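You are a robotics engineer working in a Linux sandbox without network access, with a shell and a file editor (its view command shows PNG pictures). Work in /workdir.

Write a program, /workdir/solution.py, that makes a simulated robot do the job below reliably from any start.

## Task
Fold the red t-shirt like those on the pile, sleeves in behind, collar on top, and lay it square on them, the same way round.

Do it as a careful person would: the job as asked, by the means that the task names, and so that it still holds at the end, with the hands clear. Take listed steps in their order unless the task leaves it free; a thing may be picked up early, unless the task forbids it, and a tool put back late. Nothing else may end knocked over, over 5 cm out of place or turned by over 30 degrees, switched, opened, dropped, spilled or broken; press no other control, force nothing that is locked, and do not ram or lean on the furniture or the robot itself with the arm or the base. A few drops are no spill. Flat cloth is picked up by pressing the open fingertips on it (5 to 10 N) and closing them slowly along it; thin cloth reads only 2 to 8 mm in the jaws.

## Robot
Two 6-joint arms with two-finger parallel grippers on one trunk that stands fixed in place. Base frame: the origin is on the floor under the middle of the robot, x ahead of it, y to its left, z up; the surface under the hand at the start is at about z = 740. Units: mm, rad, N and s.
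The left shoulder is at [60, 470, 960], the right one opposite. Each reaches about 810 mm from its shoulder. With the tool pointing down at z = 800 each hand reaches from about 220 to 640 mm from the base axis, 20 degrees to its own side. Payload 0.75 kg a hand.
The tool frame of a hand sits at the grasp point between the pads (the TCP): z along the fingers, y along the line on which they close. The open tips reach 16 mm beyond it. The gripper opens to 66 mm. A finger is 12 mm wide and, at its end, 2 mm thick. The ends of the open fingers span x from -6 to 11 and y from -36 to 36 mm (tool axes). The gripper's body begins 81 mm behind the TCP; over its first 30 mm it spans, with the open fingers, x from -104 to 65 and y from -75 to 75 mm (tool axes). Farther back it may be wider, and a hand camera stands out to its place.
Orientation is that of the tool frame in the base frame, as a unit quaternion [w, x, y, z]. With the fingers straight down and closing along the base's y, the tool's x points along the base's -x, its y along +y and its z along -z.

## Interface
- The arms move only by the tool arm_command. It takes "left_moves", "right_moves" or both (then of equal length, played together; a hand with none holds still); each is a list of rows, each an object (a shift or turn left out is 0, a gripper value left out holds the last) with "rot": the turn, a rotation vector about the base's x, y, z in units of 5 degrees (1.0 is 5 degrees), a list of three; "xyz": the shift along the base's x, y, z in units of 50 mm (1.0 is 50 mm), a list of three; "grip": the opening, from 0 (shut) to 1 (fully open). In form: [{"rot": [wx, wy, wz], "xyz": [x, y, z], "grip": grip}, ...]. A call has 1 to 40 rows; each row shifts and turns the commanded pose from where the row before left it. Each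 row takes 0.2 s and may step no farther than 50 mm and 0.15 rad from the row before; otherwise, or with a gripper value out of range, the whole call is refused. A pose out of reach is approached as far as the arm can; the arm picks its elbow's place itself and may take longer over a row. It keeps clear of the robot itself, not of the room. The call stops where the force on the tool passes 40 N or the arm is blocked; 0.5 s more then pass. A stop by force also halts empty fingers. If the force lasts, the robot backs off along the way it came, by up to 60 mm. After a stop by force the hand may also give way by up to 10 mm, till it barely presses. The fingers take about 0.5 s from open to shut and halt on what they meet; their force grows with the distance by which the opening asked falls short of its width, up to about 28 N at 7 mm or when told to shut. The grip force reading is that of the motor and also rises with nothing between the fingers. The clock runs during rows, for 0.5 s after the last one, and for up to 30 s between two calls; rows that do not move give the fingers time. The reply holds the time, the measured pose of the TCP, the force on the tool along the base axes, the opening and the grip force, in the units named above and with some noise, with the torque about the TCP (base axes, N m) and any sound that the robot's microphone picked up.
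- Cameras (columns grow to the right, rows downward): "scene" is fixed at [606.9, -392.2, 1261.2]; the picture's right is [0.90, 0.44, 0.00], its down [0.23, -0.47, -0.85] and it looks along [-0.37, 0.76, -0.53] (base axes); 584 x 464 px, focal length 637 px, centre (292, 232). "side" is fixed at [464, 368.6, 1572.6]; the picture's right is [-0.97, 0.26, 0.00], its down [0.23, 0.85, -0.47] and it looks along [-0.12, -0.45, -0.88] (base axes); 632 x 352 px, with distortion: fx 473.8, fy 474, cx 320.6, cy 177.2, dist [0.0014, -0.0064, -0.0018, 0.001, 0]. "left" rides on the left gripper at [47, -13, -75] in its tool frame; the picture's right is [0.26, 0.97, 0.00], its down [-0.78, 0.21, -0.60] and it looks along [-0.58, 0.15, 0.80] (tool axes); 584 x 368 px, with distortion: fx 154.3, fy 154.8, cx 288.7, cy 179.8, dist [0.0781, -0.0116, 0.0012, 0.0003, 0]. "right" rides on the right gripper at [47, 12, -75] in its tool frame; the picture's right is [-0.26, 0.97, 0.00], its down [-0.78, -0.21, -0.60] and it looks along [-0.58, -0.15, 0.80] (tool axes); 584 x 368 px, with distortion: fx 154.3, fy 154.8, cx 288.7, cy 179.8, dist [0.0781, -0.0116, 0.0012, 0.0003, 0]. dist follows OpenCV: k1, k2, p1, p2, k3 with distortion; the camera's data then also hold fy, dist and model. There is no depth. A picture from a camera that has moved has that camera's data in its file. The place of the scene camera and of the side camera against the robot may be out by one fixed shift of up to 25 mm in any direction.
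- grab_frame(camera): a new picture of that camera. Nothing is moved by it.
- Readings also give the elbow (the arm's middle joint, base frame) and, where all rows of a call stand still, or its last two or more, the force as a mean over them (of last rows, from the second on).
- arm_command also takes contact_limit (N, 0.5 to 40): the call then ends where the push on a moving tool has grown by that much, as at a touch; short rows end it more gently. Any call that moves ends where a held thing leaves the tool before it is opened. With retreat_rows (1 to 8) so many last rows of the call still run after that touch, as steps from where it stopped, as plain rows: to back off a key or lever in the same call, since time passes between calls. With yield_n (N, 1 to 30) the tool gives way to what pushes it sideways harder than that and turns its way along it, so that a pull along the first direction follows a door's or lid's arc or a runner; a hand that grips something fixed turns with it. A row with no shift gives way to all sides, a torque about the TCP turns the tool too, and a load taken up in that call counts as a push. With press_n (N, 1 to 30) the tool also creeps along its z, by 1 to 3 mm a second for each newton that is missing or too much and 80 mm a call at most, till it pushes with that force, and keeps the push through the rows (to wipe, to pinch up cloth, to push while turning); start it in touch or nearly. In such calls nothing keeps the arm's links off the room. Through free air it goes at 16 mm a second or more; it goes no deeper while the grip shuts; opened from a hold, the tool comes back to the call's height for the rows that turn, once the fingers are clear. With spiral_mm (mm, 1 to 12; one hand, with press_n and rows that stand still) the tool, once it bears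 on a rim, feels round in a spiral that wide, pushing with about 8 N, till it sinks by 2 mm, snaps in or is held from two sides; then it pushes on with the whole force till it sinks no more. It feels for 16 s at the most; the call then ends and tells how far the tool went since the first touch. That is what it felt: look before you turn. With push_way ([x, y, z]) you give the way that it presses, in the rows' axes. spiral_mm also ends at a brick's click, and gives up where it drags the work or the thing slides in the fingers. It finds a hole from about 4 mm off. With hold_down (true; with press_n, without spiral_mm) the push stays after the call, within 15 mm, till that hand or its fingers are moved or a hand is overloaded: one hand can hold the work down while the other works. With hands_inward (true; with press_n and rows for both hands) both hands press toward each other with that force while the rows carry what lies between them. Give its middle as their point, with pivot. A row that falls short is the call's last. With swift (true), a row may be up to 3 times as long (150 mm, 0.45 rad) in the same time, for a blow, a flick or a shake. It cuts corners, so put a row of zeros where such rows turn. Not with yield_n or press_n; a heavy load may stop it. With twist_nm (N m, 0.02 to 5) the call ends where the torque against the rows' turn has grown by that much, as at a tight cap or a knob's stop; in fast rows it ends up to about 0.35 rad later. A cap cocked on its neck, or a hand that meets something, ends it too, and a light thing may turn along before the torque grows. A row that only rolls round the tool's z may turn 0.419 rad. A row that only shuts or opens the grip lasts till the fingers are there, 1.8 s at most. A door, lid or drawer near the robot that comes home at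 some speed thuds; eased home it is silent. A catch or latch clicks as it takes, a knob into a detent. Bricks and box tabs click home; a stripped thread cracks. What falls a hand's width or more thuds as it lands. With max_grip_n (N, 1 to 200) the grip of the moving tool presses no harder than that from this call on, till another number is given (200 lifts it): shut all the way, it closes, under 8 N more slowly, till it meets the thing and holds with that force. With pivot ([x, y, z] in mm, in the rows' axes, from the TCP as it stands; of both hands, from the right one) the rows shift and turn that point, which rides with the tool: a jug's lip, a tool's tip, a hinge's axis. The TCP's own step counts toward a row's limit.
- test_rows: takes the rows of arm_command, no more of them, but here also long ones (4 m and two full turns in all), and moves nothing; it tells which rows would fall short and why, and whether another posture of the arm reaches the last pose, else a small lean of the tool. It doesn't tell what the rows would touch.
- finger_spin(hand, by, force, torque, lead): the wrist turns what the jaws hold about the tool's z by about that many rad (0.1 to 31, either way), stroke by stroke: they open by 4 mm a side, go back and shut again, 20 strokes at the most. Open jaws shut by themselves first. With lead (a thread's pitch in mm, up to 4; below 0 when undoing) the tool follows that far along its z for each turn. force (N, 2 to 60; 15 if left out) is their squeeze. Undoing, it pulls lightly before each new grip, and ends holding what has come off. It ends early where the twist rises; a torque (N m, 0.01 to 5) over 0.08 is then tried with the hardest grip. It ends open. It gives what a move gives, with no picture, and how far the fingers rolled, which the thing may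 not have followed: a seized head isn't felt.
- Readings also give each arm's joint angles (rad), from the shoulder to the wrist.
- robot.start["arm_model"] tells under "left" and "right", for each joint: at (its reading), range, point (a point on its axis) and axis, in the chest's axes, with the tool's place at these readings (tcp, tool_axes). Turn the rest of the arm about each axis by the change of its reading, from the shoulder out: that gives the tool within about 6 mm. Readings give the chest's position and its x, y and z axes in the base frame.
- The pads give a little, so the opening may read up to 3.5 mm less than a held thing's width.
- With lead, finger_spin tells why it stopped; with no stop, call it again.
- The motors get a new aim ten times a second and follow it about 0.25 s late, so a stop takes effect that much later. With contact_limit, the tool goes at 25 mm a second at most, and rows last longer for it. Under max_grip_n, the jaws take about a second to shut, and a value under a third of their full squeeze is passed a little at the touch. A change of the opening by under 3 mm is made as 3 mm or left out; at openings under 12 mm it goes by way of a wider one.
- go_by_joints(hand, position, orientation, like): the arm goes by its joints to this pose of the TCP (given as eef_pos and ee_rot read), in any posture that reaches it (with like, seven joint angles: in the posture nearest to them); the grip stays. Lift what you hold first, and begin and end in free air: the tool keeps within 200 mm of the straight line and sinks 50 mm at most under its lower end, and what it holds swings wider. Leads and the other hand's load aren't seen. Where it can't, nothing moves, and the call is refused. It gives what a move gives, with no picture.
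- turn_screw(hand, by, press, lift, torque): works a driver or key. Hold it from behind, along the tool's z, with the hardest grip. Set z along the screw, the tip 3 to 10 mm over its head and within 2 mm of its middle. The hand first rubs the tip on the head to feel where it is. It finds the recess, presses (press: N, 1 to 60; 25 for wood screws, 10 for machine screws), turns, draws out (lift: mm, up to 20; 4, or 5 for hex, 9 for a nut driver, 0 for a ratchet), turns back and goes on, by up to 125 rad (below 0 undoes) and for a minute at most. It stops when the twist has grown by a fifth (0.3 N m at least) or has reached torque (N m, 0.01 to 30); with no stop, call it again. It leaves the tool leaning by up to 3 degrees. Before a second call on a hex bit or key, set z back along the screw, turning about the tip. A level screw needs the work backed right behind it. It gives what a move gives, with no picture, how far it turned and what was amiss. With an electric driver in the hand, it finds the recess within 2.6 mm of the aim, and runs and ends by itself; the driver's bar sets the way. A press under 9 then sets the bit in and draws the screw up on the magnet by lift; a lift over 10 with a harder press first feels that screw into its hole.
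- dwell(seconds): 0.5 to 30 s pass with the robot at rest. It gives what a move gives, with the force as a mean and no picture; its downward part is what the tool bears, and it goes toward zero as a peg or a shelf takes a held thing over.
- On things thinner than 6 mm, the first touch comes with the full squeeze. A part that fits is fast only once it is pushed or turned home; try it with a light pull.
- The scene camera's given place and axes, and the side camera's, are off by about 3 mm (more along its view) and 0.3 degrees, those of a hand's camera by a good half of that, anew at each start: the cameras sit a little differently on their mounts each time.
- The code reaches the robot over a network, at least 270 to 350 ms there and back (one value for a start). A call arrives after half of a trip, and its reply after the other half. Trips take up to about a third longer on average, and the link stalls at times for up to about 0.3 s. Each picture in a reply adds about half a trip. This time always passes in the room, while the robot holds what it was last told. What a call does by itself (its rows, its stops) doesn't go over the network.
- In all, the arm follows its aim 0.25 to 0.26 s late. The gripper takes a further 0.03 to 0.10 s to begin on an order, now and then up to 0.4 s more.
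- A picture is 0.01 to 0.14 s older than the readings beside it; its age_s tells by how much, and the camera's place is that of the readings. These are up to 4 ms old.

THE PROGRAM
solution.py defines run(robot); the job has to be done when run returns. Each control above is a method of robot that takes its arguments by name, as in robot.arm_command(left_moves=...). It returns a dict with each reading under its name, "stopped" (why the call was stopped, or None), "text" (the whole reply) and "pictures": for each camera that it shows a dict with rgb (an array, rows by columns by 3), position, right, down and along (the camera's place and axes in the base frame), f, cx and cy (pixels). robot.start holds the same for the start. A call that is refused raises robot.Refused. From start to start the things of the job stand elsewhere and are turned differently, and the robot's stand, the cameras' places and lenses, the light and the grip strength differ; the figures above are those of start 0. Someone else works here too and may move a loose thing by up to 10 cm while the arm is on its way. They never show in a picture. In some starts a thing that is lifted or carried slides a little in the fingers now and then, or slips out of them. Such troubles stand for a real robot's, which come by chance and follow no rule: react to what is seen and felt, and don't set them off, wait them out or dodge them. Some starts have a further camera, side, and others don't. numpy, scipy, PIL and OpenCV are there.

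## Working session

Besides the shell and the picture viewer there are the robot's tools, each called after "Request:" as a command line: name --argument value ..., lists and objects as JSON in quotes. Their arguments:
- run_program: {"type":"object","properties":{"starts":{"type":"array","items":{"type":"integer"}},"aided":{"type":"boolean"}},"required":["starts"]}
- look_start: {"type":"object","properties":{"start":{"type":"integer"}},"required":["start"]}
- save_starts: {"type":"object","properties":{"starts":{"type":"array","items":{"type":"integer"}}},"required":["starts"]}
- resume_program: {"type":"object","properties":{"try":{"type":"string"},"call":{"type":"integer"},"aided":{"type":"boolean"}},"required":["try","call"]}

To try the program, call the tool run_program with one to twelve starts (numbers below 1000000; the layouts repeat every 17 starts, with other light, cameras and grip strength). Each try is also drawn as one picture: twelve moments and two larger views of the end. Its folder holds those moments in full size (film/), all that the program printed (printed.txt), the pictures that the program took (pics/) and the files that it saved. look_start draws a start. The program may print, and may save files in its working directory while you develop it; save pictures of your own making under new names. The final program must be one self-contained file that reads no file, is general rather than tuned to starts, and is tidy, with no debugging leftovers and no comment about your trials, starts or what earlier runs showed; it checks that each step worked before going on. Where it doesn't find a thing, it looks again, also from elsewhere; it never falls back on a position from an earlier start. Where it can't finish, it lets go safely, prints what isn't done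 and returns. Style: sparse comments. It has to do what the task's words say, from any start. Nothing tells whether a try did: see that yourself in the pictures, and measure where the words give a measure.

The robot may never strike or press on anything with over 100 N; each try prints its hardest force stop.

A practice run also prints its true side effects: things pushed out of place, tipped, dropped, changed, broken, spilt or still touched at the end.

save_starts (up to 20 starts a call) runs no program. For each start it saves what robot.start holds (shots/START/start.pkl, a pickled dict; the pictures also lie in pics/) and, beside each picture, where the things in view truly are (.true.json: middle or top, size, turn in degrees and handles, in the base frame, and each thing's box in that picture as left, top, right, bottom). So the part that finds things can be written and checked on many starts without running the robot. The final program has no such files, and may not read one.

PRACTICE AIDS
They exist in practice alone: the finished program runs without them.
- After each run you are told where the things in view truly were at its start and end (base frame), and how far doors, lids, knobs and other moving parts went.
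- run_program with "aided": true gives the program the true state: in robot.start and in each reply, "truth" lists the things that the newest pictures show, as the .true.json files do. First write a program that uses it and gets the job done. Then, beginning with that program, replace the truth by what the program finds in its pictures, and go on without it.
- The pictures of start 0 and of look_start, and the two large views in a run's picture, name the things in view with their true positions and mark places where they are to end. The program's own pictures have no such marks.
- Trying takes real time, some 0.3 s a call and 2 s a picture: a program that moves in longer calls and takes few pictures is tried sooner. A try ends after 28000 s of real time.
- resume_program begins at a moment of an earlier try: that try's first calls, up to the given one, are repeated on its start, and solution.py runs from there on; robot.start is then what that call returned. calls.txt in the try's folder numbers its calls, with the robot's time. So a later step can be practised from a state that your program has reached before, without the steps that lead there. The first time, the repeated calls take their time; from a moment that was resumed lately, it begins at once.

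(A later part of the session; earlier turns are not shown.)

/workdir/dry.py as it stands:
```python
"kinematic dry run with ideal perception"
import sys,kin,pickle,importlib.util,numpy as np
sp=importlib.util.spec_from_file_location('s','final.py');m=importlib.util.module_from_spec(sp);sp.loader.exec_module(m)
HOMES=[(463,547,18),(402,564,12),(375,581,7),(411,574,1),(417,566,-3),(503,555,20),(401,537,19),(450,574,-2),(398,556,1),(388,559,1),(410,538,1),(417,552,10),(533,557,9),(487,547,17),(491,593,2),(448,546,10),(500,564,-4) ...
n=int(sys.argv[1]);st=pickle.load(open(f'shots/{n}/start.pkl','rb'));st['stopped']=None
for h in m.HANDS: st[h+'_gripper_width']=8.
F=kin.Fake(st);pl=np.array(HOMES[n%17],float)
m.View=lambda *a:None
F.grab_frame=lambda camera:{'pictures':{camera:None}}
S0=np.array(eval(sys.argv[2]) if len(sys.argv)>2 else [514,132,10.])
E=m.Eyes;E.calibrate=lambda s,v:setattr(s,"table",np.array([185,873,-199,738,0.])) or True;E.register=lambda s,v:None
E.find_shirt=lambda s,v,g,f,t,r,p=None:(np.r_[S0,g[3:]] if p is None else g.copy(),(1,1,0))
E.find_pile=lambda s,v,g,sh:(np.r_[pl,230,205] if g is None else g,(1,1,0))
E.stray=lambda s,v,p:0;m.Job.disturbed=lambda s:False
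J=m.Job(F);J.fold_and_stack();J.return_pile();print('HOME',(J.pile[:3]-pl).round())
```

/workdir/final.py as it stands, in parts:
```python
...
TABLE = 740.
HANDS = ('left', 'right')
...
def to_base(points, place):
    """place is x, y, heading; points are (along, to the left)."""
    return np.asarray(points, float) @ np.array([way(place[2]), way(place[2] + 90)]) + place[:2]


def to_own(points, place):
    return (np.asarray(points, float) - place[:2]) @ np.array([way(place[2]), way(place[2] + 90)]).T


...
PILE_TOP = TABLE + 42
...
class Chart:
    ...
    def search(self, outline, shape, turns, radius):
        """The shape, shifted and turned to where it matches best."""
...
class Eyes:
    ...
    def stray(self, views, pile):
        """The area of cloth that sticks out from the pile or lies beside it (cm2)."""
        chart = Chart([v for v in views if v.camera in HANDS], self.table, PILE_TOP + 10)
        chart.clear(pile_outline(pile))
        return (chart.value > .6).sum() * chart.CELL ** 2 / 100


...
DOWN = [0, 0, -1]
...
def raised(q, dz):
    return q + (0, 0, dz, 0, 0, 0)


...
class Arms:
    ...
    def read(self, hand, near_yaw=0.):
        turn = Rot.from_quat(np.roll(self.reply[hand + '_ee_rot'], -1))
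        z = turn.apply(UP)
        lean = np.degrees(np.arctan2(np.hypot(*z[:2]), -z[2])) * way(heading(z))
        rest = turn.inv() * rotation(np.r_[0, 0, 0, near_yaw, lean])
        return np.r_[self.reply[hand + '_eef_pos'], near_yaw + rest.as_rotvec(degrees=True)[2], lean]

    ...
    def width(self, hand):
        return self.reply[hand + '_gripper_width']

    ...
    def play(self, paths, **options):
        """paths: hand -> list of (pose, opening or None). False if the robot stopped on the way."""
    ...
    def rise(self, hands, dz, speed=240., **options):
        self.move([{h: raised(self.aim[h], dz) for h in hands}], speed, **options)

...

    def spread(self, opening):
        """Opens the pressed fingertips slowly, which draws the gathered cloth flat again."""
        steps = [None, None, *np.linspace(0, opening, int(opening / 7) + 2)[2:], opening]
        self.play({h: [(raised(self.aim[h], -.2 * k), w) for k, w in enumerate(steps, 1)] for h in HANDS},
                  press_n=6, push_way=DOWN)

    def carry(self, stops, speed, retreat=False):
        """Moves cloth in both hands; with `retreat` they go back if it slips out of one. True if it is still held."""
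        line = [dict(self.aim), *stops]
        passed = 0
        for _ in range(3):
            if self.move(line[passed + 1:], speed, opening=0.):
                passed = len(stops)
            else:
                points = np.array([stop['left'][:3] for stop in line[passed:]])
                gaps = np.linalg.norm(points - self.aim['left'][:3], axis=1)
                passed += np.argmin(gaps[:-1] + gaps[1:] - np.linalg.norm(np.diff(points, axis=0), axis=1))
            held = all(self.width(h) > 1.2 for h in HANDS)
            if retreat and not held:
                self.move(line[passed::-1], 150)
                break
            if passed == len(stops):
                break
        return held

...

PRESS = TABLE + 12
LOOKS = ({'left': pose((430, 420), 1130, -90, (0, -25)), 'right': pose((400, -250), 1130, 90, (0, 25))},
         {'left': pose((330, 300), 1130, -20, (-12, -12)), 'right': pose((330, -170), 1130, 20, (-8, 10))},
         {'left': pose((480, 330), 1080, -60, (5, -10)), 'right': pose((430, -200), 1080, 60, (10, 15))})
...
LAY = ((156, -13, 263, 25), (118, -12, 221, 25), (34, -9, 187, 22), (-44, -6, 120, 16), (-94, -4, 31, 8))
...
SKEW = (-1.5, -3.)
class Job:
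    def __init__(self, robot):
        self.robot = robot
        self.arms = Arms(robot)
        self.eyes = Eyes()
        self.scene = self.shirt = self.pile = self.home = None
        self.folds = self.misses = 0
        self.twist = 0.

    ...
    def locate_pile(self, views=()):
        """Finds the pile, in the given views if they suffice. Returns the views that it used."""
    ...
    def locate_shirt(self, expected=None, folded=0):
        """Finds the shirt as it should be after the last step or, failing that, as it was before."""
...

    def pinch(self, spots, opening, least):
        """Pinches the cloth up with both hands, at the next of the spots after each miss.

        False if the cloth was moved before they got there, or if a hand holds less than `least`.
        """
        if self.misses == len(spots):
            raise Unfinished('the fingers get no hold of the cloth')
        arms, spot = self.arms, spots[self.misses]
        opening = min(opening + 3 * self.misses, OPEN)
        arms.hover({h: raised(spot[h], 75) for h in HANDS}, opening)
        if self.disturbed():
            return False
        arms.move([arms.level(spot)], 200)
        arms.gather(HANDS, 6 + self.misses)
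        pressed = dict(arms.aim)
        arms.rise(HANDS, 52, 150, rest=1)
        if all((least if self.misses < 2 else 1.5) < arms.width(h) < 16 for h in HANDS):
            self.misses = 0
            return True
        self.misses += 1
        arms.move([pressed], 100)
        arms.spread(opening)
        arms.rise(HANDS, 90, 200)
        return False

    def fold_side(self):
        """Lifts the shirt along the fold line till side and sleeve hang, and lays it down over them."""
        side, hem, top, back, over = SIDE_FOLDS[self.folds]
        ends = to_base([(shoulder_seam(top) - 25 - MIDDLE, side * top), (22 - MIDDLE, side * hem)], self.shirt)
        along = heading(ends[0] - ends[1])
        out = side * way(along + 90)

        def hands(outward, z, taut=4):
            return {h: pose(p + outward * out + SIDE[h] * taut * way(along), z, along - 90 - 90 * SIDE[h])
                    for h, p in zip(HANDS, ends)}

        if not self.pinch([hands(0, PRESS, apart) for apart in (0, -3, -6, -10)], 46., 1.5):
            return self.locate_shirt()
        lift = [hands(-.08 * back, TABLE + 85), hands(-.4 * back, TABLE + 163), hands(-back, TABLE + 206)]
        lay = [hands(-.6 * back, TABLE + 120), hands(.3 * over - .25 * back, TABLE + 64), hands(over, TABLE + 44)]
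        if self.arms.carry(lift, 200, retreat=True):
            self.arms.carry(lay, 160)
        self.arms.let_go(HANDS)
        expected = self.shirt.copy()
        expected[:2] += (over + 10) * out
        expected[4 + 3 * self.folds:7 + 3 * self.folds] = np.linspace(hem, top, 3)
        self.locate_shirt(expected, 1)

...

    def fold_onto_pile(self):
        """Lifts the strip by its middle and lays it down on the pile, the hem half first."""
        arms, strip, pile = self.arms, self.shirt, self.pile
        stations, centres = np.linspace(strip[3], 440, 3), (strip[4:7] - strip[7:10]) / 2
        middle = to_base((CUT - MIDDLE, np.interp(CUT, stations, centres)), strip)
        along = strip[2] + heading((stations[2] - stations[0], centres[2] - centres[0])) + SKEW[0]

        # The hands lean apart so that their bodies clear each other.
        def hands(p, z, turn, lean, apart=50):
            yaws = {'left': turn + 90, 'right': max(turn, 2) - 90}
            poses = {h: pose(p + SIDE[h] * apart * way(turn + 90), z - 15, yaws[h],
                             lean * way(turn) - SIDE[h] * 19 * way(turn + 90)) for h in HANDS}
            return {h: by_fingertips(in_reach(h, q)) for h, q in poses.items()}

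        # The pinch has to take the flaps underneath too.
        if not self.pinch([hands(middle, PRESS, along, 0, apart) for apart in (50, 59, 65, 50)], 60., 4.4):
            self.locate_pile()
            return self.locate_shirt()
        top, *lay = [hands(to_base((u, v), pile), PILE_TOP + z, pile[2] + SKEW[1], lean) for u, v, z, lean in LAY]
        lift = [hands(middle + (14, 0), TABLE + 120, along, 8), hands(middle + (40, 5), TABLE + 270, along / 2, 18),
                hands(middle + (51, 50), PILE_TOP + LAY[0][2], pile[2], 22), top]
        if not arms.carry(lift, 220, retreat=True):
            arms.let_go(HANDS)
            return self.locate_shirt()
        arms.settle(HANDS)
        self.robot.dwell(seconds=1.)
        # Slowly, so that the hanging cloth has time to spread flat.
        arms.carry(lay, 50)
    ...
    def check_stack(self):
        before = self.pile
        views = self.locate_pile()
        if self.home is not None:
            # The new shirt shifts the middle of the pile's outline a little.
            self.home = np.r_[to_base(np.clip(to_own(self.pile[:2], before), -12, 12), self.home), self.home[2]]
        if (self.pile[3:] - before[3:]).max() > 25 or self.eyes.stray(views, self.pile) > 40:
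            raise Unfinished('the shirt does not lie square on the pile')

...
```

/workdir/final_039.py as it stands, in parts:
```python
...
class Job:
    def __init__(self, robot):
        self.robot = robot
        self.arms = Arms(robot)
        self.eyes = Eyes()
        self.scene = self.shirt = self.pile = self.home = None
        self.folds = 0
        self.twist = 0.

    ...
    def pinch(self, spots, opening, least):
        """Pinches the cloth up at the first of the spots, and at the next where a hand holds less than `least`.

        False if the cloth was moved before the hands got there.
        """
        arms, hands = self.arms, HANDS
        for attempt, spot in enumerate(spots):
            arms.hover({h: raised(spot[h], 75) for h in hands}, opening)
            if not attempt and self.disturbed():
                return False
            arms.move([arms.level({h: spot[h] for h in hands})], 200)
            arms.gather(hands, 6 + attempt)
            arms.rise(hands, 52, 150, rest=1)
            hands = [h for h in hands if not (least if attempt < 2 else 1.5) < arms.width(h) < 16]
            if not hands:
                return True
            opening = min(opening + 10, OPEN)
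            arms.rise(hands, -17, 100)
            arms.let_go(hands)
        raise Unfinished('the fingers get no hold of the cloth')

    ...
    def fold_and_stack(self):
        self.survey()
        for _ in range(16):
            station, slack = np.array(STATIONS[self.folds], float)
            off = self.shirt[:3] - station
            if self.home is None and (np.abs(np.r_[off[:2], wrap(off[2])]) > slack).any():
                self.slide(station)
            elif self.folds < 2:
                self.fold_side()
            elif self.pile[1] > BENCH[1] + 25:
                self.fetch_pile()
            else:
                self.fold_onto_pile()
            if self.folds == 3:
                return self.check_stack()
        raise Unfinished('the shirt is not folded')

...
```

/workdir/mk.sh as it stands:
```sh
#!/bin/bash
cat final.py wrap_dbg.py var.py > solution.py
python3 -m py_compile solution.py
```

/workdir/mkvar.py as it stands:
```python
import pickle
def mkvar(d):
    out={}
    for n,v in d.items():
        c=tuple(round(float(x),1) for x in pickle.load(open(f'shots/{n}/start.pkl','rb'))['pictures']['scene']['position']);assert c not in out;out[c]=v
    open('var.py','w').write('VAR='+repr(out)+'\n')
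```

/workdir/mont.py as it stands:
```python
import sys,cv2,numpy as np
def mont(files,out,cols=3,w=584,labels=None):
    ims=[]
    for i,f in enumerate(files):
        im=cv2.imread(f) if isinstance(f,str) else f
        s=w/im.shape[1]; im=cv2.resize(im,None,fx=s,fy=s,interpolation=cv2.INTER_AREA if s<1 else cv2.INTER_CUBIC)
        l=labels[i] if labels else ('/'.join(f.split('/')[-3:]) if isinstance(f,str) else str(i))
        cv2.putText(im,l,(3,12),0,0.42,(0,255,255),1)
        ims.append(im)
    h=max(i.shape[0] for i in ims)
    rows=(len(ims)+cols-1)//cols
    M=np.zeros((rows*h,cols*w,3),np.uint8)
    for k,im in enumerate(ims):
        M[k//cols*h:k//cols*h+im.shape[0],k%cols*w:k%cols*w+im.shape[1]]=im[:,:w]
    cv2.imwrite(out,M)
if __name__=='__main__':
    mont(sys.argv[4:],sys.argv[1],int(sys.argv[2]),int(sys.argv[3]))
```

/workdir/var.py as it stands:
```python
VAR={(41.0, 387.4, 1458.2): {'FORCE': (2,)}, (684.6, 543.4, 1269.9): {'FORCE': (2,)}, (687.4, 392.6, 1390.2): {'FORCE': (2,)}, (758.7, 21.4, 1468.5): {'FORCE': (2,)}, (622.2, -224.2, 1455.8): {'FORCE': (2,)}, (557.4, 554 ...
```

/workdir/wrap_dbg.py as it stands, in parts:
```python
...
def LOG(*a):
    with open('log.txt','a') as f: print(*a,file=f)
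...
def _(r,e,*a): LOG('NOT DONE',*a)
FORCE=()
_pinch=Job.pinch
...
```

View /workdir/v/a.png

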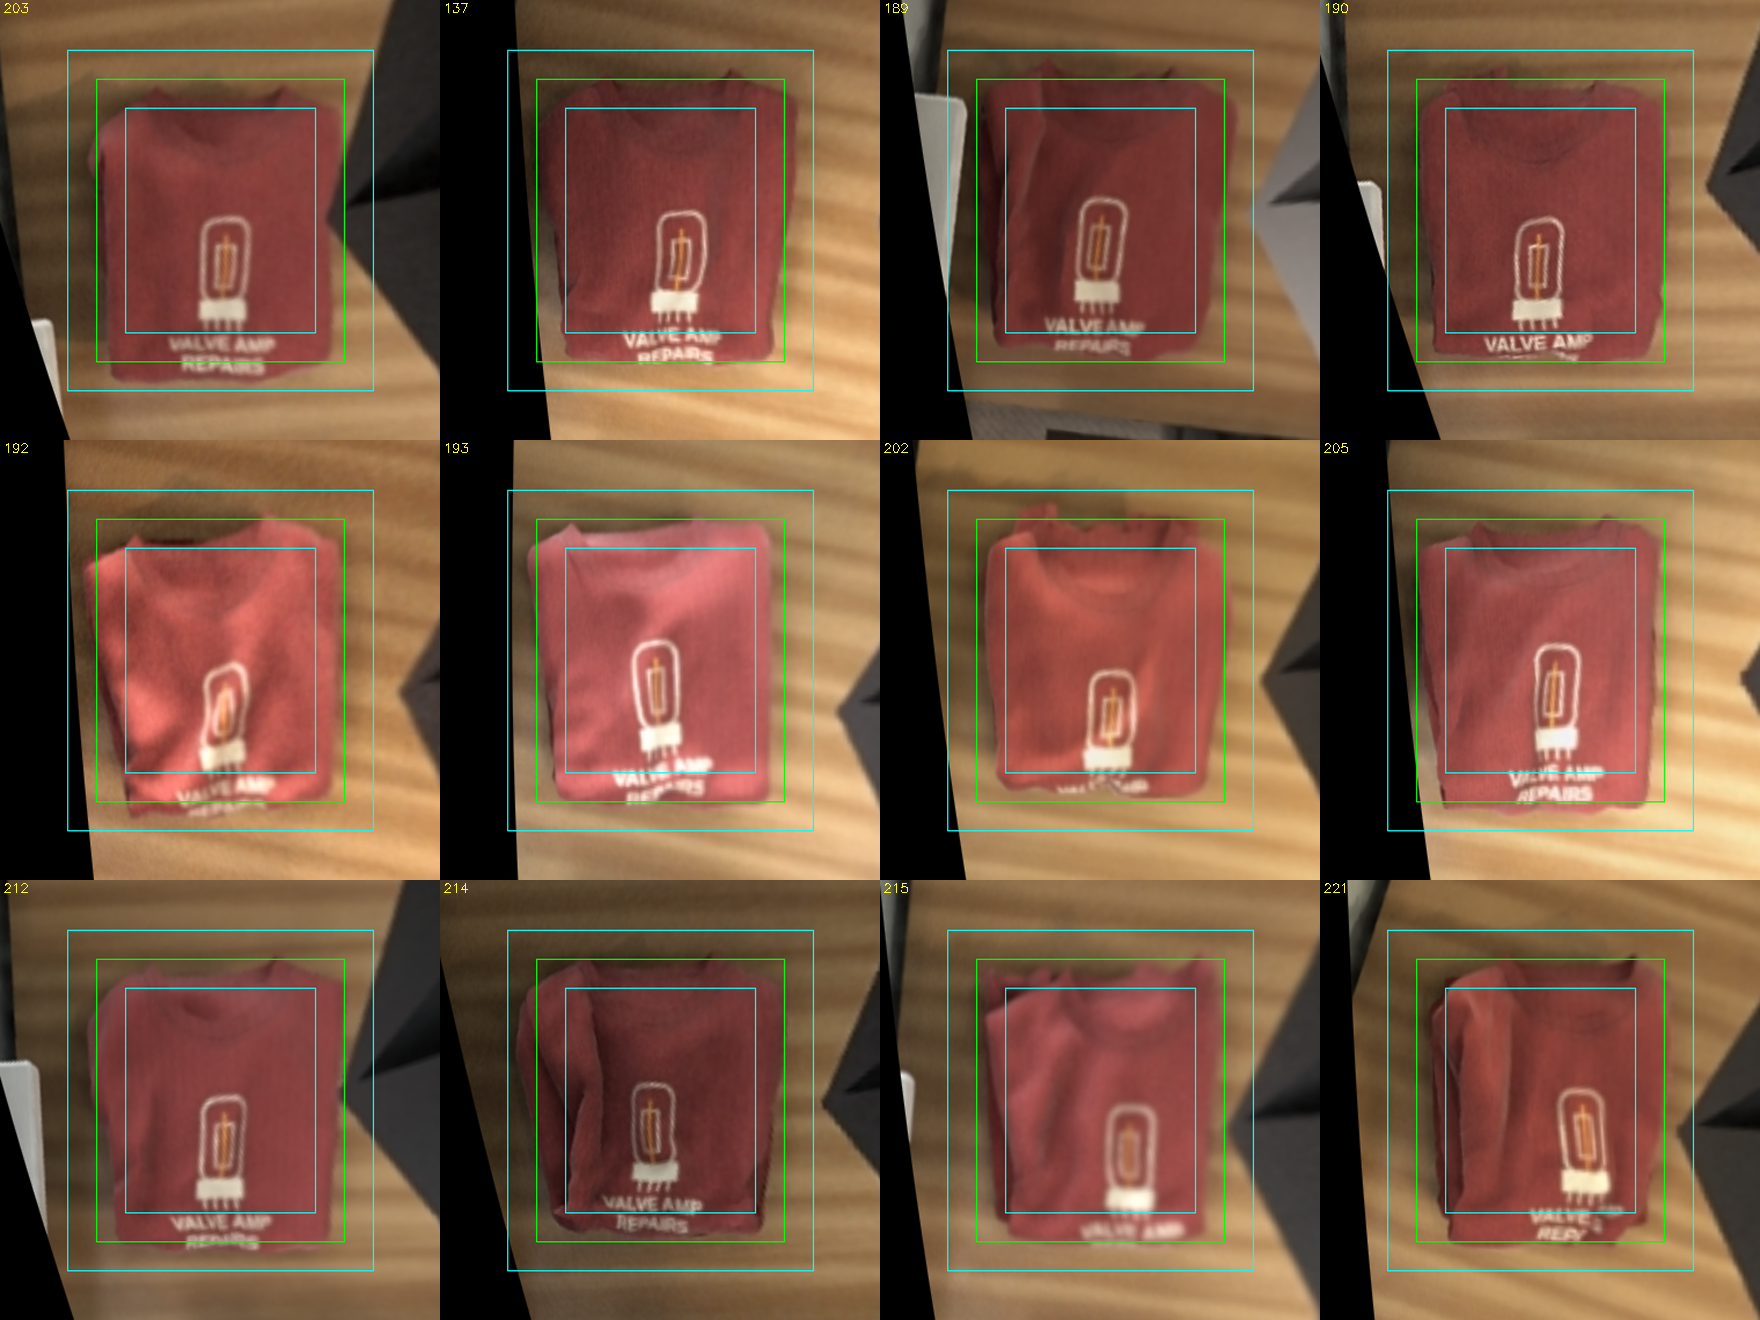

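View /workdir/v/b.png

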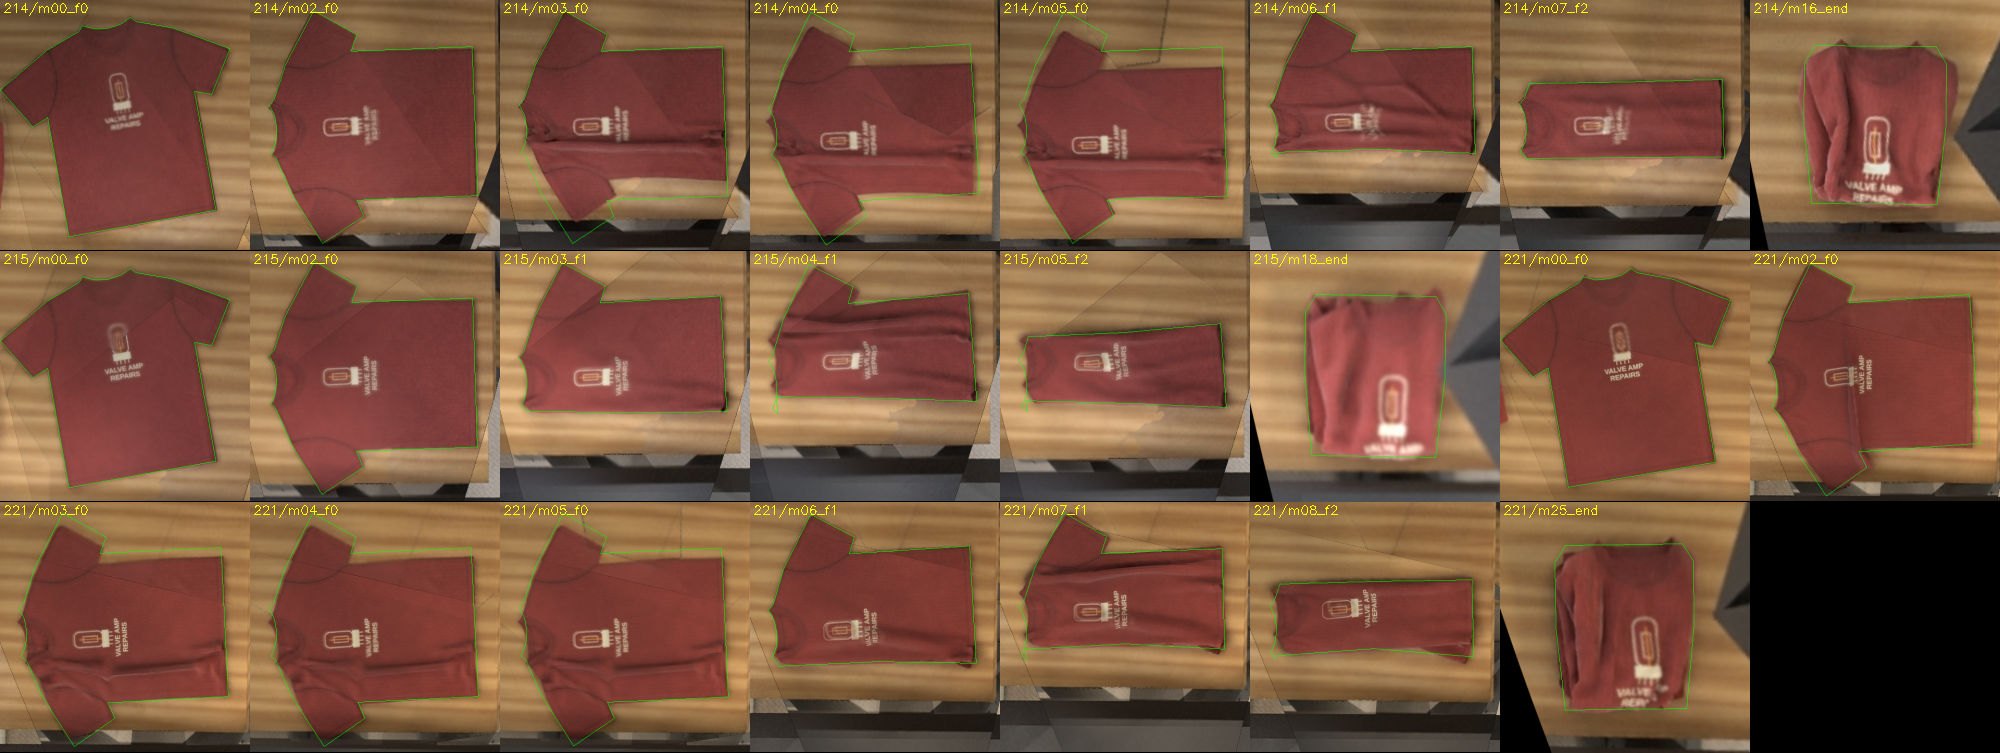

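```bash
cd /workdir && python3 - <<'E'
import glob,re,numpy as np,final as F
for d in sorted(glob.glob('runs/04[02]_*')):
    L=open(d+'/log.txt').read().split('\n')
    k=[i for i,l in enumerate(L) if 'trace_end stray' in l][0]
    P=[np.array(re.search(r'\[(.*?)\]',l).group(1).split(),float) for l in L[:k] if l.startswith('PILE')]
    a,b=P[-2:]
    print(d, (b[3:]-a[3:]).round(), F.to_own(b[:2],a).round(), ((b[3:]-a[3:])/2+abs(F.to_own(b[:2],a))).round(), L[k].split()[-1])
E
python3 - <<'E'
s=open('/workdir/final_039.py').read()
def rep(a,b):
    global s
    assert s.count(a)==1,a
    s=s.replace(a,b)
rep('''    def carry(self, stops''','''    def spread(self, opening):
        """Opens the pressed fingertips slowly, which draws the gathered cloth flat again."""
        steps = [None, None, *np.linspace(0, opening, int(opening / 7) + 2)[2:], opening]
        self.play({h: [(raised(self.aim[h], -.2 * k), w) for k, w in enumerate(steps, 1)] for h in HANDS},
                  press_n=6, push_way=DOWN)

    def carry(self, stops''')
rep('''    def pinch(self, spots, opening, least):
        """Pinches the cloth up at the first of the spots, and at the next where a hand holds less than `least`.
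''','''    def pinch(self, spots, opening):
        """Pinches the cloth up at the first of the spots, and at the next where a hand stays empty.
''')
rep('''            arms.rise(hands, 52, 150, rest=1)
            hands = [h for h in hands if not (least if attempt < 2 else 1.5) < arms.width(h) < 16]
''','''            arms.rise(hands, PINCH_LIFT, 150, rest=1)
            hands = [h for h in hands if not 1.5 < arms.width(h) < 16]
''')
rep('''PRESS = TABLE + 12
''','''PRESS = TABLE + 12
PINCH_LIFT = 52
''')
rep("for apart in (0, -3, -6, -10)], 46., 1.5):","for apart in (0, -3, -6, -10)], 46.):")
rep('''    def fold_onto_pile(self):''','''    def holds_flaps(self):
        """False, with the strip laid flat again, if a hand has missed the flap underneath."""
        arms = self.arms
        if self.misses == 2 or all(arms.width(h) > 4.4 for h in HANDS):
            return True
        self.misses += 1
        arms.rise(HANDS, -PINCH_LIFT, 100)
        arms.spread(60.)
        arms.rise(HANDS, 90, 200)
        return False

    def fold_onto_pile(self):''')
rep('''        # The pinch has to take the flaps underneath too.
        if not self.pinch([hands(middle, PRESS, along, 0, apart) for apart in (50, 59, 65, 50)], 60., 4.4):
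            self.locate_pile()
            return self.locate_shirt()
        top, *lay = [hands(to_base((u, v), pile), PILE_TOP + z, pile[2] + SKEW[1], lean) for u, v, z, lean in LAY]
''','''        spots = [hands(middle, PRESS, along, 0, apart) for apart in (50, 59, 65, 50)[self.misses:]]
        if not (self.pinch(spots, 60. + 3 * self.misses) and self.holds_flaps()):
            self.locate_pile()
            return self.locate_shirt()
        # A repeated pinch takes in more cloth, which comes to lie at the near edge.
        top, *lay = [hands(to_base((u + 6 * self.misses, v), pile), PILE_TOP + z, pile[2] + SKEW[1], lean)
                     for u, v, z, lean in LAY]
''')
rep('''        self.folds = 0
''','''        self.folds = self.misses = 0
''')
rep('for _ in range(16):','for _ in range(18):')
rep('''        if self.home is not None:
            # The new shirt shifts the middle of the pile's outline a little.
            self.home = np.r_[to_base(np.clip(to_own(self.pile[:2], before), -12, 12), self.home), self.home[2]]
        if (self.pile[3:] - before[3:]).max() > 25 or self.eyes.stray(views, self.pile) > 40:
''','''        shift = to_own(self.pile[:2], before)
        if self.home is not None:
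            # The new shirt shifts the middle of the pile's outline a little.
            self.home = np.r_[to_base(np.clip(shift, -12, 12), self.home), self.home[2]]
        overhang = np.abs(shift) + (self.pile[3:] - before[3:]) / 2
        if overhang.max() > 25 or self.eyes.stray(views, self.pile) > 40:
''')
open('/workdir/final.py','w').write(s)
E
diff final_039.py final.py; for l in 0 12; do python3 dry.py $l | grep '!!!!\|short\|HOME'; done
```

```text
runs/040_start189 [12.  3.] [ 1. -2.] [7. 4.] 11.75
runs/040_start203 [20. -0.] [-15.  -2.] [25.  2.] 16.75
runs/040_start214 [12.  1.] [2. 1.] [8. 2.] 11.75
runs/042_start137 [10. -3.] [-1.  1.] [ 6. -1.] 0.0
runs/042_start189 [ 9. -2.] [-4.  0.] [ 8. -1.] 12.75
runs/042_start190 [6. 1.] [-5. -4.] [8. 5.] 8.25
runs/042_start192 [10. -1.] [-7.  1.] [12.  0.] 1.0
runs/042_start193 [13. -7.] [-4.  2.] [10. -1.] 2.5
runs/042_start202 [10. -0.] [ 0. -0.] [5. 0.] 12.5
runs/042_start203 [21. -5.] [-7.  1.] [18. -1.] 12.25
runs/042_start205 [ 15. -10.] [-5.  4.] [12. -1.] 0.0
runs/042_start212 [11.  0.] [-6.  1.] [12.  1.] 4.75
runs/042_start214 [2. 2.] [4. 3.] [6. 4.] 10.75
runs/042_start215 [ 9. -6.] [-4.  2.] [ 8. -1.] 23.25
runs/042_start221 [13. -6.] [-3. -3.] [9. 0.] 0.0
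529a530,535
>     def spread(self, opening):
>         """Opens the pressed fingertips slowly, which draws the gathered cloth flat again."""
>         steps = [None, None, *np.linspace(0, opening, int(opening / 7) + 2)[2:], opening]
>         self.play({h: [(raised(self.aim[h], -.2 * k), w) for k, w in enumerate(steps, 1)] for h in HANDS},
>                   press_n=6, push_way=DOWN)
> 
599a606
> PINCH_LIFT = 52
622c629
<         self.folds = 0
---
>         self.folds = self.misses = 0
740,741c747,748
<     def pinch(self, spots, opening, least):
<         """Pinches the cloth up at the first of the spots, and at the next where a hand holds less than `least`.
---
>     def pinch(self, spots, opening):
>         """Pinches the cloth up at the first of the spots, and at the next where a hand stays empty.
752,753c759,760
<             arms.rise(hands, 52, 150, rest=1)
<             hands = [h for h in hands if not (least if attempt < 2 else 1.5) < arms.width(h) < 16]
---
>             arms.rise(hands, PINCH_LIFT, 150, rest=1)
>             hands = [h for h in hands if not 1.5 < arms.width(h) < 16]
772c779
<         if not self.pinch([hands(0, PRESS, apart) for apart in (0, -3, -6, -10)], 46., 1.5):
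---
>         if not self.pinch([hands(0, PRESS, apart) for apart in (0, -3, -6, -10)], 46.):
855a863,873
>     def holds_flaps(self):
>         """False, with the strip laid flat again, if a hand has missed the flap underneath."""
>         arms = self.arms
>         if self.misses == 2 or all(arms.width(h) > 4.4 for h in HANDS):
>             return True
>         self.misses += 1
>         arms.rise(HANDS, -PINCH_LIFT, 100)
>         arms.spread(60.)
>         arms.rise(HANDS, 90, 200)
>         return False
> 
870,871c888,889
<         # The pinch has to take the flaps underneath too.
<         if not self.pinch([hands(middle, PRESS, along, 0, apart) for apart in (50, 59, 65, 50)], 60., 4.4):
---
>         spots = [hands(middle, PRESS, along, 0, apart) for apart in (50, 59, 65, 50)[self.misses:]]
>         if not (self.pinch(spots, 60. + 3 * self.misses) and self.holds_flaps()):
874c892,894
<         top, *lay = [hands(to_base((u, v), pile), PILE_TOP + z, pile[2] + SKEW[1], lean) for u, v, z, lean in LAY]
---
>         # A repeated pinch takes in more cloth, which comes to lie at the near edge.
>         top, *lay = [hands(to_base((u + 6 * self.misses, v), pile), PILE_TOP + z, pile[2] + SKEW[1], lean)
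>                      for u, v, z, lean in LAY]
889c909
<         for _ in range(16):
---
>         for _ in range(18):
906a927
>         shift = to_own(self.pile[:2], before)
909,910c930,932
<             self.home = np.r_[to_base(np.clip(to_own(self.pile[:2], before), -12, 12), self.home), self.home[2]]
<         if (self.pile[3:] - before[3:]).max() > 25 or self.eyes.stray(views, self.pile) > 40:
---
>             self.home = np.r_[to_base(np.clip(shift, -12, 12), self.home), self.home[2]]
>         overhang = np.abs(shift) + (self.pile[3:] - before[3:]) / 2
>         if overhang.max() > 25 or self.eyes.stray(views, self.pile) > 40:
HOME [-10.  -3.  -8.]
HOME [-0.  1. -6.]
```

```bash
cd /workdir && python3 - <<'E'
s=open('wrap_dbg.py').read()
s=s[:s.index('FORCE=()')]+'''FORCE=0;EMPTY=None
_width=Arms.width
def _w(A,h):
    J=G['J'];f=sys._getframe(1);names=[f.f_code.co_name,f.f_back.f_code.co_name]
    if 'holds_flaps' in names and J.misses<FORCE: LOG('FORCED MISS');return 3.
    if EMPTY and 'pinch' in names and 'gather' not in names and (J.folds,h)==EMPTY and 'e' not in G: G['e']=1;LOG('FORCED EMPTY');return 0.
    return _width(A,h)
Arms.width=_w
'''
open('wrap_dbg.py','w').write(s)
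from mkvar import mkvar
d={n:{'FORCE':1} for n in (203,192,205,212)}
d[189]={'FORCE':2};d[193]={'FORCE':2};d[214]={'EMPTY':(0,'right')};d[215]={'EMPTY':(1,'left')}
mkvar(d)
E
./mk.sh
```

```text
(no output)
```

Request:
run_program --starts '[203,192,205,212,189,193,214,215]' --aided true

```text
start 203: the program ran to its end; ended at 402 s after 192 calls; force stops 0; side effects: none; picture: runs/043_start203/film.png
truly, at the start (base frame, mm): red t-shirt middle [514.0, 132.0, 742.0], its own corners (two of the hem, then the upper outer ends) [[226.0, 266.0, 742.0], [290.0, -93.0, 743.0], [687.0, -116.0, 743.0], [591.0, 424.0, 743.0]], the middle of its top edge [734.0, 171.0, 742.0], 100% lying open; folded red t-shirt middle [500.0, 564.0, 771.0], turned -94.0 degrees; folded red t-shirt middle [509.0, 563.0, 750.0], turned -96.0 degrees
truly, at the end (base frame, mm): red t-shirt middle [480.0, 558.0, 796.0], its own corners (two of the hem, then the upper outer ends) [[596.0, 610.0, 791.0], [593.0, 504.0, 789.0], [556.0, 574.0, 791.0], [522.0, 546.0, 787.0]], the middle of its top edge [600.0, 544.0, 783.0], 27% lying open; folded red t-shirt middle [488.0, 560.0, 771.0], turned -94.0 degrees; folded red t-shirt middle [488.0, 553.0, 750.0], turned -95.0 degrees

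start 192: the program ran to its end; ended at 415 s after 200 calls; force stops 0; side effects: none; picture: runs/043_start192/film.png
truly, at the start (base frame, mm): red t-shirt middle [514.0, 132.0, 742.0], its own corners (two of the hem, then the upper outer ends) [[226.0, 266.0, 742.0], [290.0, -93.0, 743.0], [687.0, -117.0, 743.0], [591.0, 424.0, 743.0]], the middle of its top edge [735.0, 170.0, 742.0], 100% lying open; folded red t-shirt middle [503.0, 555.0, 771.0], turned -70.0 degrees; folded red t-shirt middle [511.0, 567.0, 750.0], turned -72.0 degrees
truly, at the end (base frame, mm): red t-shirt middle [474.0, 554.0, 797.0], its own corners (two of the hem, then the upper outer ends) [[578.0, 621.0, 787.0], [568.0, 570.0, 796.0], [531.0, 595.0, 800.0], [519.0, 572.0, 788.0]], the middle of its top edge [596.0, 580.0, 783.0], 26% lying open; folded red t-shirt middle [485.0, 548.0, 771.0], turned -78.0 degrees; folded red t-shirt middle [498.0, 556.0, 750.0], turned -77.0 degrees

start 205: the program ran to its end; ended at 347 s after 163 calls; force stops 0; side effects: none; picture: runs/043_start205/film.png
truly, at the start (base frame, mm): red t-shirt middle [514.0, 132.0, 742.0], its own corners (two of the hem, then the upper outer ends) [[226.0, 266.0, 742.0], [290.0, -93.0, 743.0], [687.0, -117.0, 743.0], [591.0, 424.0, 743.0]], the middle of its top edge [735.0, 170.0, 742.0], 100% lying open; folded red t-shirt middle [402.0, 564.0, 771.0], turned -78.0 degrees; folded red t-shirt middle [413.0, 577.0, 750.0], turned -81.0 degrees
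truly, at the end (base frame, mm): red t-shirt middle [415.0, 578.0, 798.0], its own corners (two of the hem, then the upper outer ends) [[498.0, 656.0, 788.0], [511.0, 553.0, 791.0], [496.0, 615.0, 786.0], [458.0, 546.0, 797.0]], the middle of its top edge [536.0, 608.0, 773.0], 26% lying open; folded red t-shirt middle [415.0, 573.0, 771.0], turned -82.0 degrees

start 212: the program ran to its end; ended at 340 s after 160 calls; force stops 0; side effects: none; picture: runs/043_start212/film.png
truly, at the start (base frame, mm): red t-shirt middle [514.0, 132.0, 742.0], its own corners (two of the hem, then the upper outer ends) [[226.0, 266.0, 742.0], [290.0, -93.0, 743.0], [687.0, -116.0, 743.0], [591.0, 424.0, 743.0]], the middle of its top edge [734.0, 171.0, 742.0], 100% lying open; folded red t-shirt middle [398.0, 556.0, 771.0], turned -89.0 degrees
truly, at the end (base frame, mm): red t-shirt middle [397.0, 553.0, 796.0], its own corners (two of the hem, then the upper outer ends) [[506.0, 609.0, 786.0], [496.0, 545.0, 795.0], [475.0, 558.0, 791.0], [435.0, 552.0, 786.0]], the middle of its top edge [520.0, 548.0, 780.0], 28% lying open; folded red t-shirt middle [401.0, 551.0, 771.0], turned -91.0 degrees; folded red t-shirt middle [409.0, 549.0, 750.0], turned -92.0 degrees

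start 189: the program ran to its end; ended at 390 s after 176 calls; force stops 0; side effects: none; picture: runs/043_start189/film.png
truly, at the start (base frame, mm): red t-shirt middle [514.0, 132.0, 742.0], its own corners (two of the hem, then the upper outer ends) [[226.0, 266.0, 742.0], [290.0, -93.0, 743.0], [687.0, -116.0, 743.0], [591.0, 424.0, 743.0]], the middle of its top edge [734.0, 171.0, 742.0], 100% lying open; folded red t-shirt middle [375.0, 581.0, 771.0], turned -83.0 degrees; folded red t-shirt middle [387.0, 591.0, 750.0], turned -86.0 degrees
truly, at the end (base frame, mm): red t-shirt middle [381.0, 576.0, 798.0], its own corners (two of the hem, then the upper outer ends) [[486.0, 629.0, 790.0], [470.0, 584.0, 798.0], [456.0, 597.0, 793.0], [427.0, 597.0, 798.0]], the middle of its top edge [501.0, 588.0, 779.0], 27% lying open; folded red t-shirt middle [381.0, 577.0, 771.0], turned -84.0 degrees; folded red t-shirt middle [393.0, 584.0, 750.0], turned -85.0 degrees

start 193: the program ran to its end; ended at 410 s after 193 calls; force stops 0; side effects: none; picture: runs/043_start193/film.png
truly, at the start (base frame, mm): red t-shirt middle [514.0, 132.0, 742.0], its own corners (two of the hem, then the upper outer ends) [[226.0, 266.0, 742.0], [290.0, -93.0, 743.0], [687.0, -117.0, 743.0], [591.0, 424.0, 743.0]], the middle of its top edge [735.0, 170.0, 742.0], 100% lying open; folded red t-shirt middle [401.0, 537.0, 771.0], turned -71.0 degrees; folded red t-shirt middle [410.0, 549.0, 750.0], turned -74.0 degrees
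truly, at the end (base frame, mm): red t-shirt middle [386.0, 533.0, 796.0], its own corners (two of the hem, then the upper outer ends) [[507.0, 632.0, 779.0], [504.0, 548.0, 801.0], [474.0, 544.0, 805.0], [425.0, 546.0, 791.0]], the middle of its top edge [494.0, 548.0, 805.0], 26% lying open; folded red t-shirt middle [393.0, 542.0, 771.0], turned -75.0 degrees; folded red t-shirt middle [401.0, 548.0, 750.0], turned -76.0 degrees

start 214: the program ran to its end; ended at 317 s after 151 calls; force stops 0; side effects: none; picture: runs/043_start214/film.png
truly, at the start (base frame, mm): red t-shirt middle [514.0, 132.0, 742.0], its own corners (two of the hem, then the upper outer ends) [[226.0, 266.0, 742.0], [290.0, -93.0, 743.0], [687.0, -116.0, 743.0], [591.0, 424.0, 743.0]], the middle of its top edge [734.0, 171.0, 742.0], 100% lying open; folded red t-shirt middle [410.0, 538.0, 771.0], turned -89.0 degrees; folded red t-shirt middle [418.0, 542.0, 750.0], turned -92.0 degrees
truly, at the end (base frame, mm): red t-shirt middle [414.0, 545.0, 794.0], its own corners (two of the hem, then the upper outer ends) [[521.0, 587.0, 793.0], [518.0, 493.0, 792.0], [482.0, 557.0, 791.0], [477.0, 528.0, 787.0]], the middle of its top edge [538.0, 531.0, 776.0], 29% lying open; folded red t-shirt middle [415.0, 540.0, 771.0], turned -93.0 degrees; folded red t-shirt middle [421.0, 538.0, 750.0], turned -94.0 degrees

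start 215: the program ran to its end; ended at 292 s after 151 calls; force stops 0; side effects: none; picture: runs/043_start215/film.png
truly, at the start (base frame, mm): red t-shirt middle [514.0, 132.0, 742.0], its own corners (two of the hem, then the upper outer ends) [[226.0, 266.0, 742.0], [290.0, -93.0, 743.0], [687.0, -116.0, 743.0], [591.0, 424.0, 743.0]], the middle of its top edge [734.0, 171.0, 742.0], 100% lying open; folded red t-shirt middle [417.0, 553.0, 771.0], turned -80.0 degrees; folded red t-shirt middle [428.0, 565.0, 750.0], turned -83.0 degrees
truly, at the end (base frame, mm): red t-shirt middle [426.0, 548.0, 796.0], its own corners (two of the hem, then the upper outer ends) [[526.0, 575.0, 793.0], [529.0, 539.0, 789.0], [485.0, 583.0, 797.0], [462.0, 541.0, 795.0]], the middle of its top edge [550.0, 559.0, 781.0], 28% lying open; folded red t-shirt middle [431.0, 555.0, 771.0], turned -85.0 degrees; folded red t-shirt middle [444.0, 557.0, 750.0], turned -86.0 degrees
```

```bash
cd /workdir && cp final.py solution.py && cat > truth_043.txt <<'E'
203 488 560 -94 480 558
192 485 548 -78 474 554
205 415 573 -82 415 578
212 401 551 -91 397 553
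189 381 577 -84 381 576
193 393 542 -75 386 533
214 415 540 -93 414 545
215 431 555 -85 426 548
E
python3 meas.py 043 | cut -c1-120; for d in runs/043_*; do echo $d $(grep -c FORCED $d/log.txt) $(grep 'NOT DONE\|stopped\|HOME' $d/log.txt | cut -c1-110) $(cat $d/printed.txt); done
```

```text
203 true middle off [-8. -3.] | width [186, 193, 198, 212, 190] length [223, 202, 231] | sides [(95, -91), (98, -95), (1
192 true middle off [-10.   8.] | width [181, 189, 204, 212, 215] length [233, 193, 231] | sides [(87, -94), (92, -97), 
205 true middle off [1. 5.] | width [188, 191, 199, 199, 204] length [238, 225, 235] | sides [(99, -89), (95, -96), (102
212 true middle off [-4.  2.] | width [187, 198, 211, 218, 211] length [235, 210, 228] | sides [(86, -101), (92, -106), 
189 true middle off [-0. -1.] | width [183, 195, 203, 208, 211] length [232, 225, 220] | sides [(90, -93), (93, -102), (
193 true middle off [-9. -7.] | width [179, 199, 206, 206, 180] length [211, 223, 242] | sides [(92, -87), (97, -102), (
214 true middle off [-1.  5.] | width [185, 201, 214, 226, 225] length [232, 233, 229] | sides [(96, -89), (101, -100), 
215 true middle off [-6. -7.] | width [194, 200, 206, 208, 199] length [228, 191, 233] | sides [(94, -100), (94, -106), 
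runs/043_start189 2 HOME [377.5 578.8 4.8] [ 7. -2.8 -0.6] ERR {'left': array([ 1.6, 0. , -0.4]), 'right': array([ 0.9, -0.2,
runs/043_start192 1 HOME [497.8 555. 18.8] [-17.3 -5. -6.9] ERR {'left': array([2.4, 0. , 1.1]), 'right': array([ 0.3, -1.2,
runs/043_start193 2 pinch t=197.4 real=887 stopped in row 10 (left hand): the held thing left the tool; the commanded pos HOME [397.1 537.1 17.6] [-5.3 2.8 -5.3] ERR {'left': array([2.9, 1.1, 3. ]), 'right': array([ 0.1, 0.4, -4.
runs/043_start203 1 HOME [488.8 561.8 -5.1] [-11.3 -4.1 1.7] ERR {'left': array([-3.3, -0. , 3.2]), 'right': array([-0.8, -0.
runs/043_start205 1 HOME [402.4 570.7 11.1] [11.1 8.4 -1.9] ERR {'left': array([ 5.8, -0.9, -0.7]), 'right': array([-1. , -1.1,
runs/043_start212 1 HOME [394.8 553.9 -0.2] [ 3.5 -6.5 0.7] ERR {'left': array([-2. , 0.1, 0.4]), 'right': array([ 1.1, -0.2,
runs/043_start214 1 HOME [410.9 539.3 -0.6] [ 4.9 0.6 -1.4] ERR {'left': array([-1. , 1.3, 3.4]), 'right': array([-2.2, -1.5,
runs/043_start215 1 HOME [414.8 548.9 9.1] [15.7 1. -3.2] ERR {'left': array([-2.6, 0.7, 2. ]), 'right': array([-3.2, -0.1,
```

View /workdir/v/a.png

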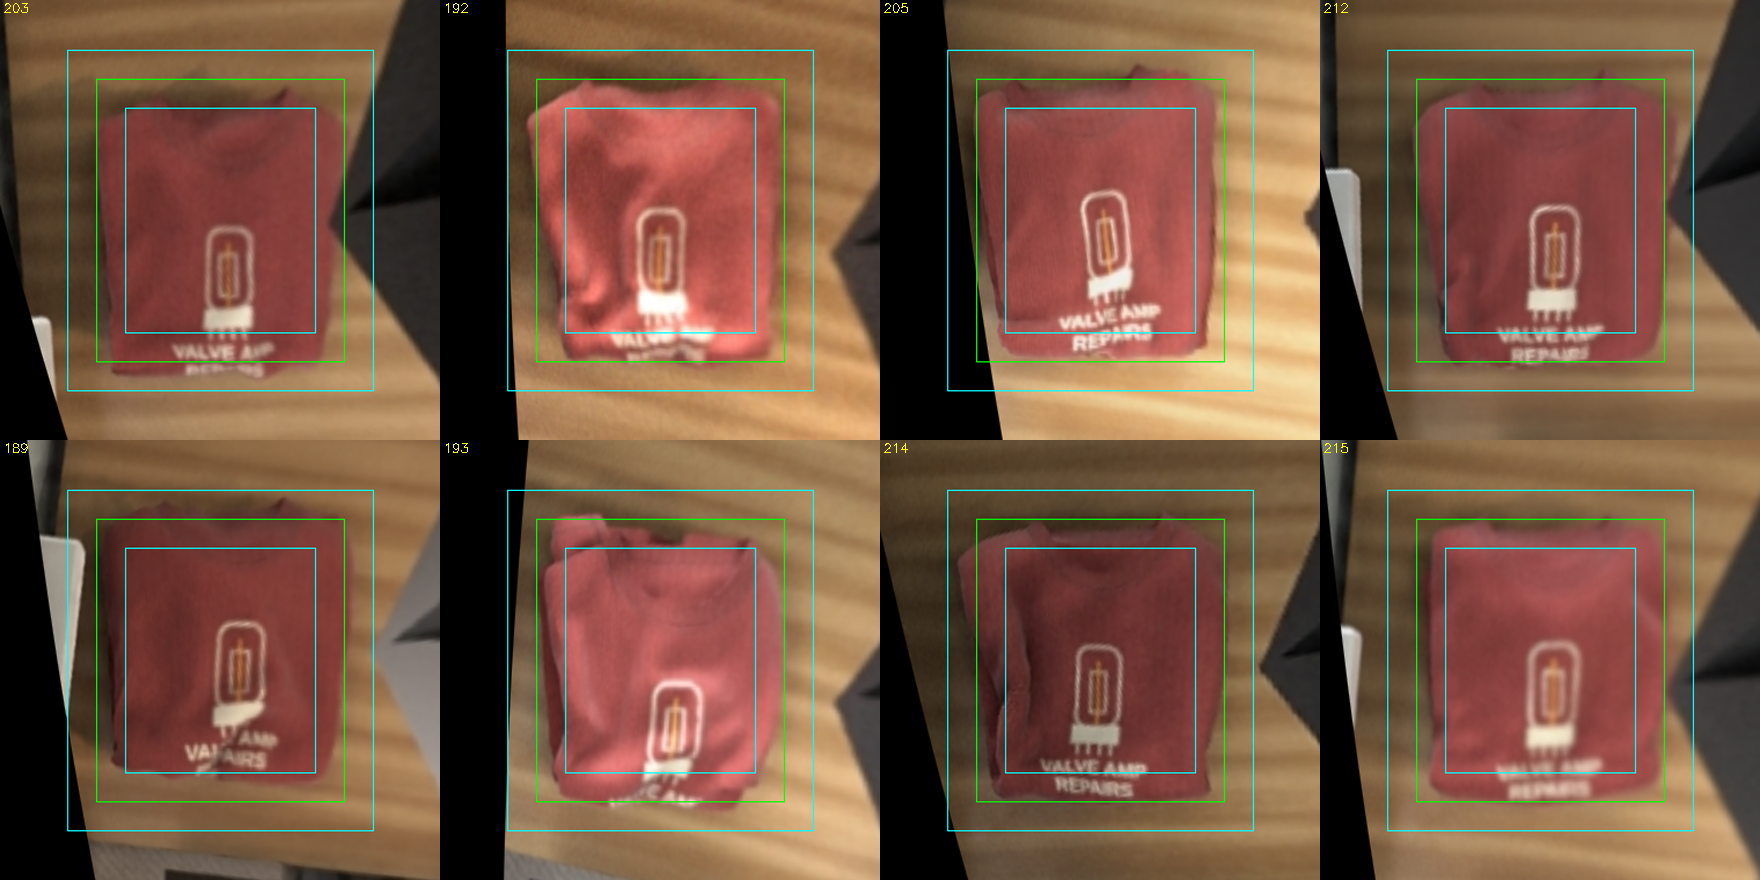

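```bash
cd /workdir && cp final.py solution.py && cp final.py final_044.py && python3 -m pyflakes solution.py 2>/dev/null; awk 'length>120' solution.py | wc -l; grep -n 'open(\|LOG\|truth' solution.py
```

```text
0
```

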